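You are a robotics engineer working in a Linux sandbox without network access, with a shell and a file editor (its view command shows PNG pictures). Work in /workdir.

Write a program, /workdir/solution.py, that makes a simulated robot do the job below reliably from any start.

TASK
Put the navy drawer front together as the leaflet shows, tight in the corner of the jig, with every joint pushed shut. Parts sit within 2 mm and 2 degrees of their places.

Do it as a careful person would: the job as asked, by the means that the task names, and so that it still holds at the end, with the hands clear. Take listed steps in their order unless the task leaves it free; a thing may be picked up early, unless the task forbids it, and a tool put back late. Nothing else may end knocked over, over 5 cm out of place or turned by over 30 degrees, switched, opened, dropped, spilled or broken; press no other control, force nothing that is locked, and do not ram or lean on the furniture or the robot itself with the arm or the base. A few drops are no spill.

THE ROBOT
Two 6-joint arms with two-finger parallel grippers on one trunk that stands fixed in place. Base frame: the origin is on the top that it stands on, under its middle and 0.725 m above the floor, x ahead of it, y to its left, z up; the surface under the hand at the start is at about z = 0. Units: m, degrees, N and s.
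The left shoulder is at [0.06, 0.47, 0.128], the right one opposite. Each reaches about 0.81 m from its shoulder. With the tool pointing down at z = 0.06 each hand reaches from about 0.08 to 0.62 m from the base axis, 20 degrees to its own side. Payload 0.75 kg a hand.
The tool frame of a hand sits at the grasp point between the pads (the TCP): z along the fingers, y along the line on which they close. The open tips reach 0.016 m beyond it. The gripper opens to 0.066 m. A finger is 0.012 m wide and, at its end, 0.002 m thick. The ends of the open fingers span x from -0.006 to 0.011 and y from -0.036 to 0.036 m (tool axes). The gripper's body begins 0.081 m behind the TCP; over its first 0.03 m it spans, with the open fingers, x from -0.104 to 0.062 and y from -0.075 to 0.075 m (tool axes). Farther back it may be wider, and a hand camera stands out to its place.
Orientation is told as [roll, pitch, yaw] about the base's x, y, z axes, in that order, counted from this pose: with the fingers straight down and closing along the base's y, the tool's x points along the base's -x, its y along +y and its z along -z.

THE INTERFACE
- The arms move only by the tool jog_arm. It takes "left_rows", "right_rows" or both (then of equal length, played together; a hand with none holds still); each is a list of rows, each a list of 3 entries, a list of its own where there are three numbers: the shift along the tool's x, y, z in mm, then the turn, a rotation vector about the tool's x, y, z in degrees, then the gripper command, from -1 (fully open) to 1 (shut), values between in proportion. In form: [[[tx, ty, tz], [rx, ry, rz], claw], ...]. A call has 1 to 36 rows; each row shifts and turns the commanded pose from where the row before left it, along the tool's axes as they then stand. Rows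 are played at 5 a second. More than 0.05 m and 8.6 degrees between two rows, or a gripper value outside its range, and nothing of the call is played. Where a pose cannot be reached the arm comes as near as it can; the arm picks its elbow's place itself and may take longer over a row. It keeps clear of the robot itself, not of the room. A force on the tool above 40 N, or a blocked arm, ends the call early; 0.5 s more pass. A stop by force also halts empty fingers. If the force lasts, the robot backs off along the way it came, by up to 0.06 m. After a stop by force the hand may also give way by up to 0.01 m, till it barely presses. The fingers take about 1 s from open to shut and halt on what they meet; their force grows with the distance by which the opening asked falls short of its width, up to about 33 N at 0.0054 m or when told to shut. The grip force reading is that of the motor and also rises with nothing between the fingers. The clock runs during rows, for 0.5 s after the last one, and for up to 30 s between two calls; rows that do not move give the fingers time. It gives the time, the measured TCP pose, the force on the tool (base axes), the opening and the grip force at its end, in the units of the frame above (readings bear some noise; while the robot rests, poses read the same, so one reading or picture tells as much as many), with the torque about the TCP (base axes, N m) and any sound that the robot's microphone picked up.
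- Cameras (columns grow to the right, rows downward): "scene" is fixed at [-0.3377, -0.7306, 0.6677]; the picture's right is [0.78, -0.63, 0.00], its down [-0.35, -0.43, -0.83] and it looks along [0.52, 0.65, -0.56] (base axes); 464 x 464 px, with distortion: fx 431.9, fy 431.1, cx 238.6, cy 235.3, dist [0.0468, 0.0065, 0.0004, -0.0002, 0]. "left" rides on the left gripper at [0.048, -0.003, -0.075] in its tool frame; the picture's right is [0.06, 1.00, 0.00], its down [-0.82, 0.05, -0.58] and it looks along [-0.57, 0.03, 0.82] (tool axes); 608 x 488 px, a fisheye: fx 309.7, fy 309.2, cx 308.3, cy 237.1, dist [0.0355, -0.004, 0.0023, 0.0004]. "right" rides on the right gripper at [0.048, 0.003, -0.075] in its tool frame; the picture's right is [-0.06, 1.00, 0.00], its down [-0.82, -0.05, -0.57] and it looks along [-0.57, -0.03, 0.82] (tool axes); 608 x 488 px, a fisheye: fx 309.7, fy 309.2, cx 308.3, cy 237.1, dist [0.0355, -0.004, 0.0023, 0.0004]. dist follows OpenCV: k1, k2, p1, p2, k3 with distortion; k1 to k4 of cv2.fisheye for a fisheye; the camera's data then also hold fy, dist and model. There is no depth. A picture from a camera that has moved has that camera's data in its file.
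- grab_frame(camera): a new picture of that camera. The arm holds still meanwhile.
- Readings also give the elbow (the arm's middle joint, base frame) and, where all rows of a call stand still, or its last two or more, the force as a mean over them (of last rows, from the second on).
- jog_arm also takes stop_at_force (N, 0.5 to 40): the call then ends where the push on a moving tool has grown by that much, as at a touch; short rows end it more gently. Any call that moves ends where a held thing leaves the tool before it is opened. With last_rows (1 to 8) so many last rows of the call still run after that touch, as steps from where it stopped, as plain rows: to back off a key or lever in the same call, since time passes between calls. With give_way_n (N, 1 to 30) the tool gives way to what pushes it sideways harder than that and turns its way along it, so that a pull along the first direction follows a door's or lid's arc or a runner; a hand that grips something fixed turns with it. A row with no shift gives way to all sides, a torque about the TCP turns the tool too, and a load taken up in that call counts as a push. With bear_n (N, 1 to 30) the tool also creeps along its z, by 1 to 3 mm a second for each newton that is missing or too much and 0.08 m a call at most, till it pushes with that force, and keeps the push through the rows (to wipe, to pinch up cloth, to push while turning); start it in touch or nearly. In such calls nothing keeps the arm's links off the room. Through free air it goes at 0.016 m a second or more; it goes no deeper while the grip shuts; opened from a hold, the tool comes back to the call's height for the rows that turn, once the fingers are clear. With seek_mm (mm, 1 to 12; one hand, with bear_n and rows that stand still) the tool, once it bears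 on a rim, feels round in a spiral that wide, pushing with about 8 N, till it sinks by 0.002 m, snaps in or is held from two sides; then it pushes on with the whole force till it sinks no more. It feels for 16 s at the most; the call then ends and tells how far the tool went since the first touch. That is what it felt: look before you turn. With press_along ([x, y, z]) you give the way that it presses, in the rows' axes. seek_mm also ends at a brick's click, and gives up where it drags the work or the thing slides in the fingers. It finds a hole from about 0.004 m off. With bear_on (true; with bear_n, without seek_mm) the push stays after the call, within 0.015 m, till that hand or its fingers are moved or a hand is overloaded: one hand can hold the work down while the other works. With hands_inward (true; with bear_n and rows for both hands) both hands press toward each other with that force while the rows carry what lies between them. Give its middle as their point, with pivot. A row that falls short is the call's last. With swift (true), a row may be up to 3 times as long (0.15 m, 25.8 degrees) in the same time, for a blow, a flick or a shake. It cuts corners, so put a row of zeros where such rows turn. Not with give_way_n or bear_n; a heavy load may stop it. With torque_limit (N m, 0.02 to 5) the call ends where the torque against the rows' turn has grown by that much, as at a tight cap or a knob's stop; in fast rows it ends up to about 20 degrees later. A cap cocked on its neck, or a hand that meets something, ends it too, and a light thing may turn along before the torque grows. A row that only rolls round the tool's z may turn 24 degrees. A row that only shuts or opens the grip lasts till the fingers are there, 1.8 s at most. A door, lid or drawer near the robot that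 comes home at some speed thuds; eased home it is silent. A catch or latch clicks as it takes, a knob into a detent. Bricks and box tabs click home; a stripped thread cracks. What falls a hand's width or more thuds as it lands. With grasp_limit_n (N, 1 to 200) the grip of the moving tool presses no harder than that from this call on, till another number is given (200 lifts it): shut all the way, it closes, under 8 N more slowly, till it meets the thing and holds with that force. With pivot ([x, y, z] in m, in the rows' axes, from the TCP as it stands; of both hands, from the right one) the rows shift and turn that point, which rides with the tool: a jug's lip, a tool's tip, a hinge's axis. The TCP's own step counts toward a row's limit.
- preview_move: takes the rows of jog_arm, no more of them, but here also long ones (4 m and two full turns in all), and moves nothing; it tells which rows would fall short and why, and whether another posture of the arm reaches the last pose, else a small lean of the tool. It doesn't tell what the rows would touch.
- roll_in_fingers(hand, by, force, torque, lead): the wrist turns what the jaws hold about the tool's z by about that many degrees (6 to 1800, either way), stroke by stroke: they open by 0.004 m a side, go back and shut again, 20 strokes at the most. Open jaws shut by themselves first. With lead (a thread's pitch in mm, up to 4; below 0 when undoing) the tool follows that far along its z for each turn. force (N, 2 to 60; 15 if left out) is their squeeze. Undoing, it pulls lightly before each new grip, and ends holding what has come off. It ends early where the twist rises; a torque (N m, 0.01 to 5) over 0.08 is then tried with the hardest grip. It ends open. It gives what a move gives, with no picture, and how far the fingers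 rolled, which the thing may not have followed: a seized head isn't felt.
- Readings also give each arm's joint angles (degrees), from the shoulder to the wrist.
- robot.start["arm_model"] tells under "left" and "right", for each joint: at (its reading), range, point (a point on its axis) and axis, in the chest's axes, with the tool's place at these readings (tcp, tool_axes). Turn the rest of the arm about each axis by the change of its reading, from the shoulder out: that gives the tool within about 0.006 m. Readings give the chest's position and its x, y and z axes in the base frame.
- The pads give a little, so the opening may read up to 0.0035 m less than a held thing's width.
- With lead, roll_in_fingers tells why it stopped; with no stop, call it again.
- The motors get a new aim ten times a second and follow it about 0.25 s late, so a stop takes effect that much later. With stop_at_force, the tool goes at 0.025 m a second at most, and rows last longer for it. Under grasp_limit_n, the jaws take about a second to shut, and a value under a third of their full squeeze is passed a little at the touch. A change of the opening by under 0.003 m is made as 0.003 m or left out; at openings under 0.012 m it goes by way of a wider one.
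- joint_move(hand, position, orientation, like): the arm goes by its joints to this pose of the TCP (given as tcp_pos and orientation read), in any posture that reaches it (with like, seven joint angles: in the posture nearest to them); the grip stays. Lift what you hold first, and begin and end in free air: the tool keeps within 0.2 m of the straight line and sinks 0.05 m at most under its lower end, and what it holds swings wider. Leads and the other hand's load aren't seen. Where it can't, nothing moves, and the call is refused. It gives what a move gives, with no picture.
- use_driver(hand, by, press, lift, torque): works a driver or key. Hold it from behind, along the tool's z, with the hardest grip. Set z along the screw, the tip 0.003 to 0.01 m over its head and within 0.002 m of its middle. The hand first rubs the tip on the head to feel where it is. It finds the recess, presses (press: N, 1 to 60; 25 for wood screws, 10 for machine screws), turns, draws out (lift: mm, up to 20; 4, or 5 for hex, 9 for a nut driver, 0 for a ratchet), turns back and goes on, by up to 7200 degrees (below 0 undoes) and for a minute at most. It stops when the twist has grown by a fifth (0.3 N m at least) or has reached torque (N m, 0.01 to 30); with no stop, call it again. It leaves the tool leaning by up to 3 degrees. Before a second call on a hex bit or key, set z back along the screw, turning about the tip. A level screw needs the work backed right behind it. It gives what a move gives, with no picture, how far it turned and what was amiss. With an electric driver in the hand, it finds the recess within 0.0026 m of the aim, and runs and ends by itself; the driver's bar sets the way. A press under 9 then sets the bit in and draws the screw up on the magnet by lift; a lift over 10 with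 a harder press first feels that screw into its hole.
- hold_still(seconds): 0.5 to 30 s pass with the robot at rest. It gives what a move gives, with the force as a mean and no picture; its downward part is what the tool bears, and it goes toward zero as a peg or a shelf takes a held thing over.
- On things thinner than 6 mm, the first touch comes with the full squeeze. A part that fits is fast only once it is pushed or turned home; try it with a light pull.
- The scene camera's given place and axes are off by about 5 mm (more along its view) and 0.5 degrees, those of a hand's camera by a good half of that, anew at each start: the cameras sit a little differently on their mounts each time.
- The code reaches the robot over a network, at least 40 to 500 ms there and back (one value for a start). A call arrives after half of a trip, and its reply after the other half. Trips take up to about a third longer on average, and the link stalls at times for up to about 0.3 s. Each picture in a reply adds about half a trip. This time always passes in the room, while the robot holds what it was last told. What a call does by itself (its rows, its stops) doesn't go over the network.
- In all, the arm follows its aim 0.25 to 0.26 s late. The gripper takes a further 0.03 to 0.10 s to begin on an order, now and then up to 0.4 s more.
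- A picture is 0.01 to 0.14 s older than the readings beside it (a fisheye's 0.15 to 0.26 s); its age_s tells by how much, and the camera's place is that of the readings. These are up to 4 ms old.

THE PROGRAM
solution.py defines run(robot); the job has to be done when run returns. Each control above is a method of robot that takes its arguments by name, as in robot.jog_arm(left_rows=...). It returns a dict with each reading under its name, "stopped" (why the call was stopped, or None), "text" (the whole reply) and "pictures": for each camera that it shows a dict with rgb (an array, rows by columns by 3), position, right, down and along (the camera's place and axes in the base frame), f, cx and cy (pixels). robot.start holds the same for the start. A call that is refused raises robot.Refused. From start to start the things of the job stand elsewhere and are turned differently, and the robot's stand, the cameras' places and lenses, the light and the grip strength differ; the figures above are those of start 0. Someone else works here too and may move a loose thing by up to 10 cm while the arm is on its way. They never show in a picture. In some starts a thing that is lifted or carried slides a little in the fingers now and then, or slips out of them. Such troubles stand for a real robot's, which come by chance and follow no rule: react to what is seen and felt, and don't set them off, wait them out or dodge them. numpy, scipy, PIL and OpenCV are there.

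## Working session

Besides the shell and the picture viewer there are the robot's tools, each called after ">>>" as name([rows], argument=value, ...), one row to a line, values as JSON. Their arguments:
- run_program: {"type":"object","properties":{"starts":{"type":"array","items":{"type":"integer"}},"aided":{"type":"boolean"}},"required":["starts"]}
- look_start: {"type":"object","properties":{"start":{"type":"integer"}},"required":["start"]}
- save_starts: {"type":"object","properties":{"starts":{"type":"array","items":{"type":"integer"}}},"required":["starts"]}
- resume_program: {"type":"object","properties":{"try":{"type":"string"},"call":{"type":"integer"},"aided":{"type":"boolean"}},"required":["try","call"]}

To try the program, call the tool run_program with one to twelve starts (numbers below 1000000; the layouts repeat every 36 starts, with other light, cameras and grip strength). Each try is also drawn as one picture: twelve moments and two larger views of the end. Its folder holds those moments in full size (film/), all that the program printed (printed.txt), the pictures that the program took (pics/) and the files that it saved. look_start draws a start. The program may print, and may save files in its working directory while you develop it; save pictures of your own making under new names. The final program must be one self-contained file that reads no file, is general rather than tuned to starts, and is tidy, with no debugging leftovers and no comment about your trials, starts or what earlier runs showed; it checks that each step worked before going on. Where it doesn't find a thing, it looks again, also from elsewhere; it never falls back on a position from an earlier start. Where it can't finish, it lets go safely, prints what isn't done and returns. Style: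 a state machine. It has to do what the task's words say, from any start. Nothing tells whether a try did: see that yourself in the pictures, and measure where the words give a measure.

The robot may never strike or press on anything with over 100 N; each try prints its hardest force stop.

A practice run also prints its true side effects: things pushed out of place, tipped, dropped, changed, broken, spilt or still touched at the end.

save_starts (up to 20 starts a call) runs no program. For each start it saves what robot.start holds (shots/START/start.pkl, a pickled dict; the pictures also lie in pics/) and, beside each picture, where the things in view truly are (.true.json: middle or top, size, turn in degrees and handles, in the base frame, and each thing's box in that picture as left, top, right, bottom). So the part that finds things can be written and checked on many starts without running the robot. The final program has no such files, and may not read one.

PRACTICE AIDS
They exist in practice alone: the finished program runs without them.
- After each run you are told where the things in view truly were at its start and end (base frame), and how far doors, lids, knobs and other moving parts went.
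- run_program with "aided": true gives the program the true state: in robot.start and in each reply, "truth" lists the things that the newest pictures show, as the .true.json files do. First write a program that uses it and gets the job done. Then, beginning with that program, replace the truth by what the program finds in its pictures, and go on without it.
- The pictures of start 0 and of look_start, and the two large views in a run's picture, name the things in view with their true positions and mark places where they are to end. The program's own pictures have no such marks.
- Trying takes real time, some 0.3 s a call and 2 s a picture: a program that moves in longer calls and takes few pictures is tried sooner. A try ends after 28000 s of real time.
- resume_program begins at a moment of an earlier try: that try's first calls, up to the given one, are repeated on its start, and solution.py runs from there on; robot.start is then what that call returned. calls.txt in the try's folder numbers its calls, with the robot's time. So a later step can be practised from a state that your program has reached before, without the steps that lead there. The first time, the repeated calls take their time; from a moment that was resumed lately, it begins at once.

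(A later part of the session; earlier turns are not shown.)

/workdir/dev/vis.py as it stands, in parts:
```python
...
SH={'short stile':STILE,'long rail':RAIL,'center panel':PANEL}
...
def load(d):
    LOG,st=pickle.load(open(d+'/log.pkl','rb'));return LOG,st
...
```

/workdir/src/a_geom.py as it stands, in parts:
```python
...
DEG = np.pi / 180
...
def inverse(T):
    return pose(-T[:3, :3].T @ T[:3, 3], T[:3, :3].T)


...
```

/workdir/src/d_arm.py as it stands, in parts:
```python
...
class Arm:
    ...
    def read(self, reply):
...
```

```bash
cd /workdir; cat dev/hook.py dev/sh.py dev/vis.py dev/build.py; ls runs/011_start1 runs/011_start1/film | head -40
```

```text
import pickle as _pk, traceback as _tb
LOG=[];_txt=open('log.txt','w')
np.set_printoptions(precision=1,suppress=True,linewidth=250)
def say(*a): print(*a,file=_txt,flush=True)
def fmt(v): return np.r_[v[:3]/MM,v[3:]/DEG]
def fp(T): return np.r_[T[:3,3]/MM,yaw_of(T)/DEG]
def ft(T): return np.r_[T[:3,3]/MM,heading_of(T)/DEG]
CALL=[0]
class Spy:
    def __init__(s,r): s.r=r;s.start=r.start;s.Refused=r.Refused;s.truth=r.start.get('truth')
    def jog_arm(s,**k):
        CALL[0]+=1;d=s.last=s.r.jog_arm(**k)
        if d['stopped']: say('  STOP',CALL[0],d['stopped'])
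        extra=[l for l in d['text'].splitlines() if not l.startswith(('t:','left_','right_','chest','left joints','right joints','stops so far','stopped in'))]
        if extra: say('  TEXT',CALL[0],extra)
        return d
    def grab_frame(s,**k):
        CALL[0]+=1;d=s.r.grab_frame(**k);s.truth=d.get('truth');return d
    def __getattr__(s,n): return getattr(s.r,n)
_view=Arm.view
def view(self,picture):
    v=_view(self,picture)
    v.log=dict(call=CALL[0],side=self.side,picture={k:x for k,x in picture.items() if k!='rgb'},jpg=cv2.imencode('.png',np.asarray(picture['rgb']))[1],mount=self.mount,opening=self.opening,expected=v.T,doubt=v.doubt,q=self.q,frame=self.frame,truth=self.robot.truth,fits=[])
    LOG.append(v.log);return v
Arm.view=view
_fit=fit
def fit(view,bodies,*a,**k):
    b0=[b.T for b in bodies];T0=view.T
    r=_fit(view,bodies,*a,**k)
    if hasattr(view,'log'): view.log['fits'].append(dict(T0=T0,T=view.T,spread=view.spread,bodies=[(b.shape.name,t,b.T,b.sigma,b.rows.astype(np.float32),b.support) for b,t in zip(bodies,b0)]))
    return r
_run=run
def run(robot):
    try: _run(Spy(robot))
    except Exception: say(_tb.format_exc());print(_tb.format_exc()[-600:])
    _pk.dump((LOG,{k:v for k,v in robot.start.items() if k!='pictures'}),open('log.pkl','wb'))
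exec(open('dev/vis.py').read())
SHP={x.name:x for x in(STILE,RAIL,PANEL,JIG)}
LOG,st=load(sys.argv[1]);ims=[]
for c in sys.argv[2:]:
    c=int(c)
    l=[l for l in LOG if l['call']>=abs(c)][0];v=remake(l);B=[]
    if l['fits'] and c>0:
        f=l['fits'][0];v.T=f['T']
        for nm,t0,T,sg,rows,sup in f['bodies']:
            b=Body(SHP[nm],T);b.rows=rows.astype(float);B.append(b)
    ims.append(overlay(v,B,text=str(l['call']),mask=False))
mont(ims,min(3,len(ims)),'v/a.png',0.85 if len(ims)>2 else 1.25)
import pickle,glob,sys,time
for _f in sorted(glob.glob('/workdir/src/[a-y]_*.py')): exec(compile(open(_f).read(),_f,'exec'))
np.set_printoptions(precision=2,suppress=True,linewidth=200)
def readT(rd,h): return pose(rd[h+'_tcp_pos'],Rotation.from_euler('xyz',rd[h+'_orientation'],degrees=True).as_matrix()@TOOL_DOWN)
def camT(p): return pose(p['position'],Rotation.from_matrix(np.array([p['right'],p['down'],p['along']]).T).as_matrix())
def overlay(view,bodies,gamma=0.7,mask=True,text=None):
    im=(255*(view.rgb/255.)**gamma).astype(np.uint8)
    if mask: im[(view.room>0)&(view.room<1.5)]=(255,255,0)
    for b in bodies:
        rows=getattr(b,'rows',None)
        if rows is None: continue
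        uv=view.project(apply(b.T,rows[:,:3]))
        e=view.errors(b,rows)[0]
        for u,r,k in zip(uv,rows,e):
            c=(0,255,0) if r[7]>0 and abs(k)<1.5 else (255,0,0) if r[7]>0 else (255,0,255)
            cv2.circle(im,tuple(int(x) for x in np.round(u*16)),16*(1 if r[8]<100 else 5),c,-1 if r[8]<100 else 1,cv2.LINE_AA,4)
    im=im[::-1,::-1].copy()
    if text: cv2.putText(im,text,(5,20),0,0.6,(255,60,60),2)
    return im
def mont(ims,cols,fn,sc=1):
    ims=list(ims)
    while len(ims)%cols: ims.append(ims[0]*0)
    M=np.vstack([np.hstack(ims[i:i+cols]) for i in range(0,len(ims),cols)])[...,::-1]
    if sc!=1: M=cv2.resize(M,None,fx=sc,fy=sc,interpolation=cv2.INTER_AREA)
    cv2.imwrite(fn,M)
SH={'short stile':STILE,'long rail':RAIL,'center panel':PANEL}
def truth_bodies(tr):
    return [Body(SH[t['name']],flat_pose(t['centre'][0],t['centre'][1],t['centre'][2]-t['size'][2]/2 if t['centre'][2]>0.011 else 0,t['yaw']*DEG)) for t in tr if t['name'] in SH]
def nominal_mount(p,T): return inverse(T)@camera_pose(p)
def load(d):
    LOG,st=pickle.load(open(d+'/log.pkl','rb'));return LOG,st
def remake(l,fitted=False):
    p=dict(l['picture']);p['rgb']=cv2.imdecode(l['jpg'],1)
    v=View(p,l['mount'],l['opening']);v.T=v.expected=l['expected'];v.doubt=l['doubt'];v.l=l
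    if fitted and l['fits']: v.T=l['fits'][-1]['T']
    return v
import sys,glob
src=''.join(open(f).read() for f in sorted(glob.glob('/workdir/src/[a-y]_*.py')))
if len(sys.argv)==1: src=''.join(l for l in src.splitlines(True) if not l.rstrip().endswith('# dev'))
for f in sys.argv[1:]: src+='\n\n'+open(f).read()
open('/workdir/solution.py','w').write(src)
compile(src,'s','exec');print(len(src.splitlines()),'lines')
runs/011_start1:
calls.txt
film
film.png
log.pkl
log.txt
pics
printed.txt
solution.py

runs/011_start1/film:
00_0s.png
01_42s.png
02_83s.png
03_121s.png
04_172s.png
05_240s.png
06_382s.png
07_535s.png
08_703s.png
09_828s.png
10_971s.png
11_1136s.png
```

View /workdir/runs/011_start1/film.png

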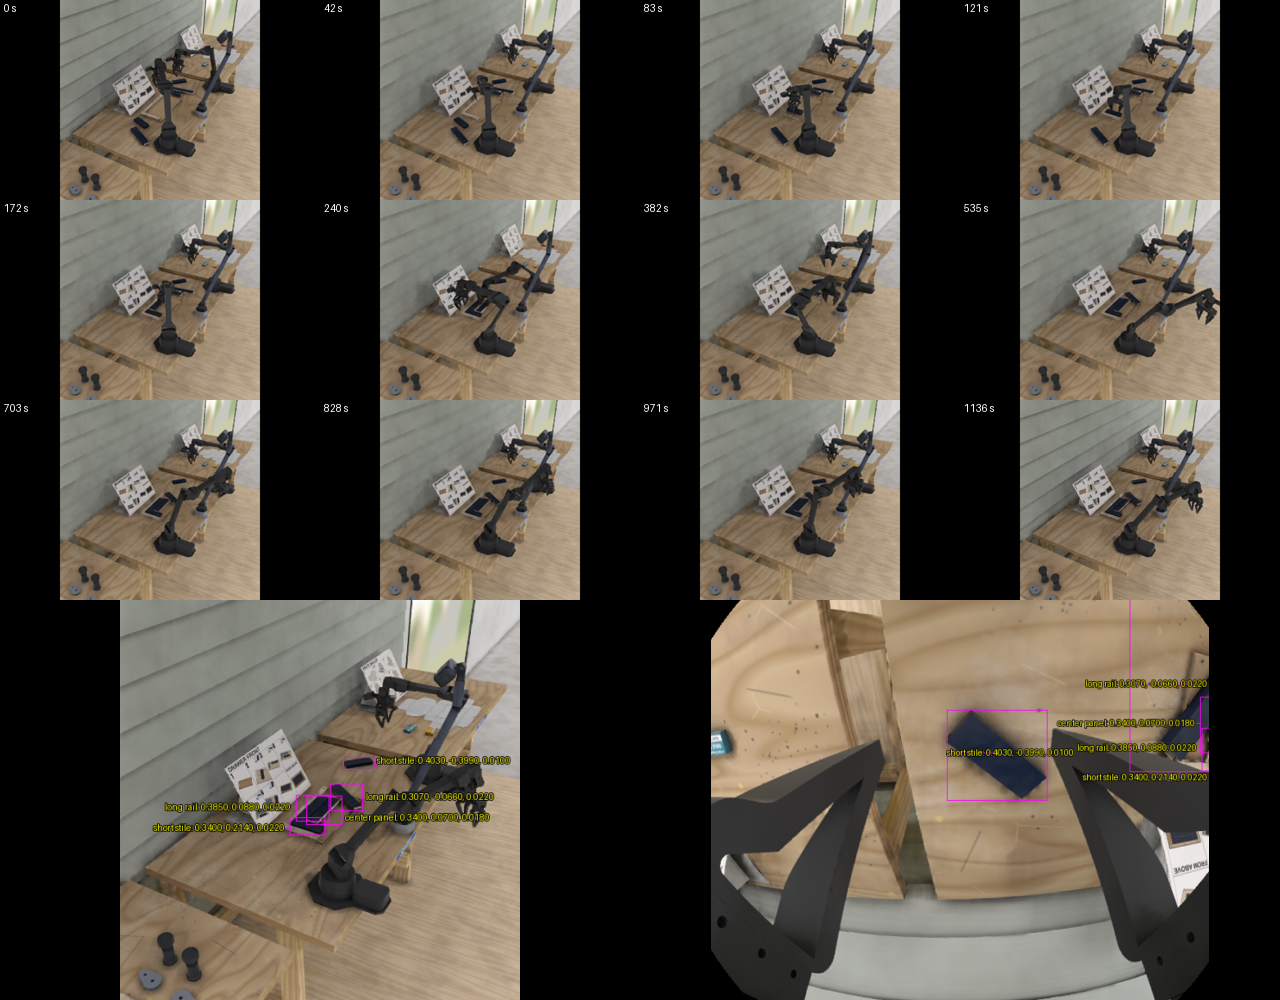

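```bash
cd /workdir; sed -n '160,170p;226,245p' runs/011_start1/calls.txt | cut -c1-420; cut -c1-200 runs/011_start1/log.txt | tail -30
```

```text
160 250.7 s jog_arm
161 251.9 s jog_arm
162 253.4 s jog_arm
163 254.4 s jog_arm
164 256.8 s jog_arm
165 258.4 s jog_arm
166 260.1 s jog_arm
167 261.7 s jog_arm
168 263.4 s jog_arm
169 265.0 s jog_arm
170 269.8 s jog_arm
226 410.5 s jog_arm
227 412.2 s jog_arm
228 412.3 s grab_frame
229 415.7 s jog_arm
230 416.7 s jog_arm
231 419.5 s jog_arm
232 419.6 s grab_frame
233 422.1 s jog_arm
234 422.1 s grab_frame
235 428.3 s jog_arm
236 431.1 s jog_arm
237 431.1 s grab_frame
238 432.4 s jog_arm
239 436.6 s jog_arm
240 440.8 s jog_arm
241 440.9 s grab_frame
242 445.6 s jog_arm
243 447.6 s jog_arm
244 450.6 s jog_arm
245 450.7 s grab_frame
  TEXT 537 ['left hand out of reach, approached as far as the arm can: row 5 (row 5: joint 5 at its end (1 is at the shoulder); short by 0.027 m and 1.0 degrees)']
  TEXT 538 ['left hand out of reach, approached as far as the arm can: row 8 (row 8: joint 5 at its end (1 is at the shoulder); short by 0.01 m and 1.0 degrees)']
== 540 search
  TEXT 542 ['left hand out of reach, approached as far as the arm can: row 2 (row 2: joint 5 at its end (1 is at the shoulder); short by 0.035 m and 4.0 degrees)']
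  TEXT 543 ["left hand out of reach, approached as far as the arm can: row 12 (row 12: the arm would meet the robot's body; short by 0.006 m and 0.0 degrees)"]
== 544 search
hint [139.2 -86.8   0.4 146. ]
via [array([-625.8, -161.2,  266.4,  -37.6]), array([-625.8, -101.2,  266.4,  -37.6]), array([-115.4,  265.9,  239.6,    2. ]), array([-115.4,  205.9,  239.6,    2. ])]
  TEXT 545 ['left hand out of reach, approached as far as the arm can: row 4 (row 4: the arm is stretched; short by 0.024 m and 2.0 degrees)']
== 548 search
hint [-202.9  111.1    0.4  150. ]
  TEXT 550 ['left hand out of reach, approached as far as the arm can: row 4 (row 4: joint 5 at its end (1 is at the shoulder); short by 0.029 m and 4.0 degrees)']
== 552 search
  TEXT 553 ['left hand out of reach, approached as far as the arm can: row 18 (row 18: joint 6 at its end (1 is at the shoulder); short by 0.029 m and 1.0 degrees)']
  TEXT 554 ['left hand out of reach, approached as far as the arm can: row 1 (row 1: joint 6 at its end (1 is at the shoulder); short by 0.008 m and 2.0 degrees)']
== 556 search
via [array([-698.1, -172.2,  162.7,   46.5]), array([-461.4,  -91.9,  218.7,    2. ]), array([ -93.6, -133.5,  269.6,    2. ])]
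  TEXT 558 ['left hand out of reach, approached as far as the arm can: row 2 (row 2: joint 6 at its end (1 is at the shoulder); short by 0.042 m and 3.0 degrees)']
== 560 search
  TEXT 561 ['left hand out of reach, approached as far as the arm can: row 3 (row 3: joint 6 at its end (1 is at the shoulder); short by 0.039 m and 3.0 degrees)']
== 563 search
== 563 choose
[('stile', array([ 367.9, -408.6,    0.4,   44.5])), ('rail', array([284.5, -71.9,  12. , 144.3]))]
== 563 inspect
bands 1.0 0.01239987
== 565 choose
[('stile', array([ 367.9, -408.6,    0.4,   44.5])), ('rail', array([284.5, -71.8,  12. , -35.7]))]
== 566 grasp
hold 1.5 [ 0.5  0.  23.  -0. ] 10.0
TROUBLE 566 the left hand has no clear way to its goal
```

```bash
cd /workdir; cat > /tmp/a.py <<'E'
exec(open('dev/vis.py').read())
LOG,st=load('runs/011_start1')
print(st['arm_model']['left']['range'],st['arm_model']['right']['range'])
for l in LOG:
    if l['side']=='left' and 195<l['call']<300: print(l['call'],l['q']/DEG,(inverse(l['frame'])@l['expected'])[:3,3])
import json
P=[]
for f in glob.glob('shots/*/pics/*scene.true.json'):
    for t in json.load(open(f)) if isinstance(json.load(open(f)),list) else json.load(open(f))['things']:
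        if t['name'] in SH: P.append(t['centre'])
P=np.array(P);print(len(P),P.min(0),P.max(0),np.abs(P[:,1]).min())
E
python3 /tmp/a.py; python3 dev/sh.py runs/011_start1 228 232 234 237 283 286
```

```text
[[-175.0, 175.0], [-104.0, 70.0], [0.0, 0.0], [2.0, 178.0], [-175.0, 175.0], [-105.0, 126.0], [-175.0, 175.0]] [[-175.0, 175.0], [-104.0, 70.0], [0.0, 0.0], [2.0, 178.0], [-175.0, 175.0], [-105.0, 126.0], [-175.0, 175.0]]
199 [ 14.9  -20.03 103.09  11.21  92.89 106.4 ] [0.3  0.32 0.36]
205 [ 41.51 -15.42  98.48   1.48  96.16 -93.29] [0.29 0.31 0.35]
208 [ -45.18  -39.9   130.63  -12.31   86.13 -105.04] [0.13 0.64 0.29]
237 [175.13 -40.5  119.7    0.05  99.08  -2.4 ] [-0.04  0.46  0.33]
245 [146.36   5.27  75.02   8.62 101.76  16.89] [-0.24  0.33  0.36]
253 [150.6   15.17  58.28  18.08  98.3   96.1 ] [-0.37  0.34  0.39]
260 [175.09 -28.89 112.65  10.2  103.84  17.27] [-0.08  0.5   0.34]
273 [155.71  43.78  13.42  10.32 126.17  33.77] [-0.37  0.34  0.35]
280 [175.22  -0.16  86.45   1.51  98.4   37.54] [-0.25  0.49  0.33]
289 [174.9  46.6  14.   -2.9 122.5  71.3] [-0.44  0.49  0.32]
180 [ 0.09 -0.58  0.01] [0.53 0.54 0.01] 0.109
```

View /workdir/v/a.png

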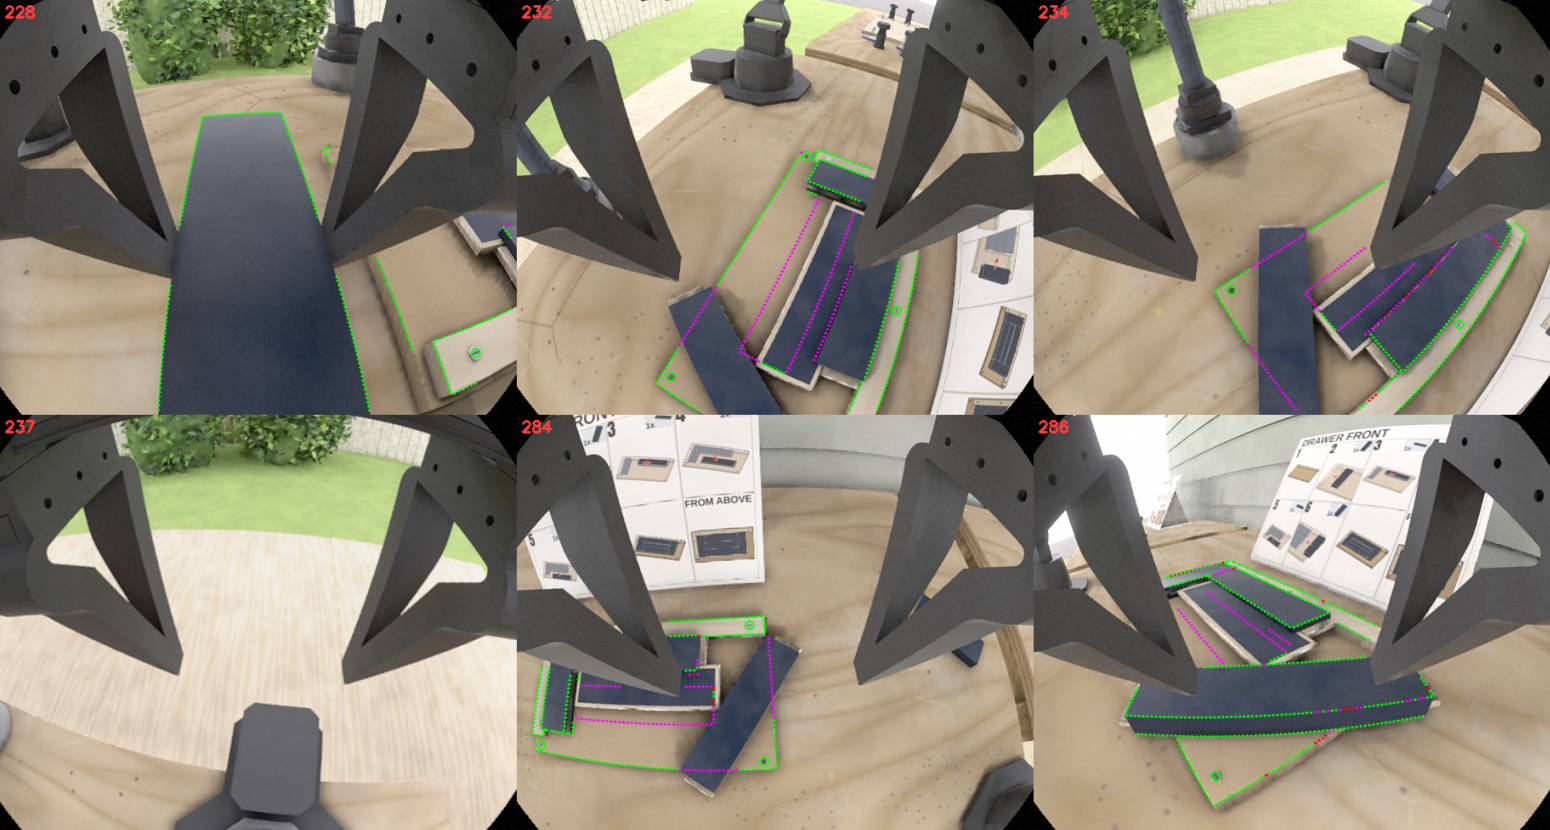

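```bash
cd /workdir; cat > /tmp/a.py <<'E'
exec(open('dev/vis.py').read())
LOG,st=load('runs/011_start13')
print([(t['name'],t['centre'],t['yaw']) for t in st['truth']])
print([(l['call'],l['side'][0]) for l in LOG])
E
python3 /tmp/a.py; python3 dev/sh.py runs/011_start13 -24 -26 -28 -30 177 212
```

```text
[('short stile', [0.259, -0.435, 0.01], 17.0), ('short stile', [0.322, 0.28, 0.01], 177.0), ('long rail', [0.346, 0.473, 0.01], -142.0), ('long rail', [0.257, -0.214, 0.01], -4.0), ('center panel', [0.287, -0.315, 0.006], -8.0), ('leaflet', [0.55, 0.069, 0.133], -80.0)]
[(3, 'r'), (3, 'r'), (5, 'r'), (7, 'r'), (9, 'r'), (11, 'r'), (13, 'r'), (16, 'l'), (16, 'l'), (18, 'l'), (20, 'l'), (22, 'l'), (24, 'l'), (26, 'l'), (28, 'l'), (30, 'l'), (33, 'r'), (35, 'r'), (38, 'l'), (41, 'r'), (44, 'r'), (47, 'l'), (49, 'l'), (52, 'r'), (54, 'r'), (57, 'l'), (60, 'r'), (62, 'r'), (65, 'l'), (68, 'r'), (71, 'l'), (74, 'r'), (77, 'l'), (80, 'r'), (83, 'r'), (87, 'l'), (89, 'l'), (92, 'r'), (95, 'l'), (98, 'l'), (100, 'l'), (102, 'l'), (104, 'l'), (107, 'l'), (109, 'l'), (112, 'l'), (114, 'l'), (118, 'l'), (135, 'l'), (151, 'l'), (154, 'r'), (156, 'r'), (158, 'r'), (160, 'r'), (162, 'r'), (165, 'r'), (168, 'r'), (171, 'r'), (173, 'r'), (177, 'r'), (192, 'r'), (194, 'r'), (196, 'r'), (198, 'r'), (201, 'r'), (204, 'r'), (206, 'r'), (208, 'r'), (212, 'r')]
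```

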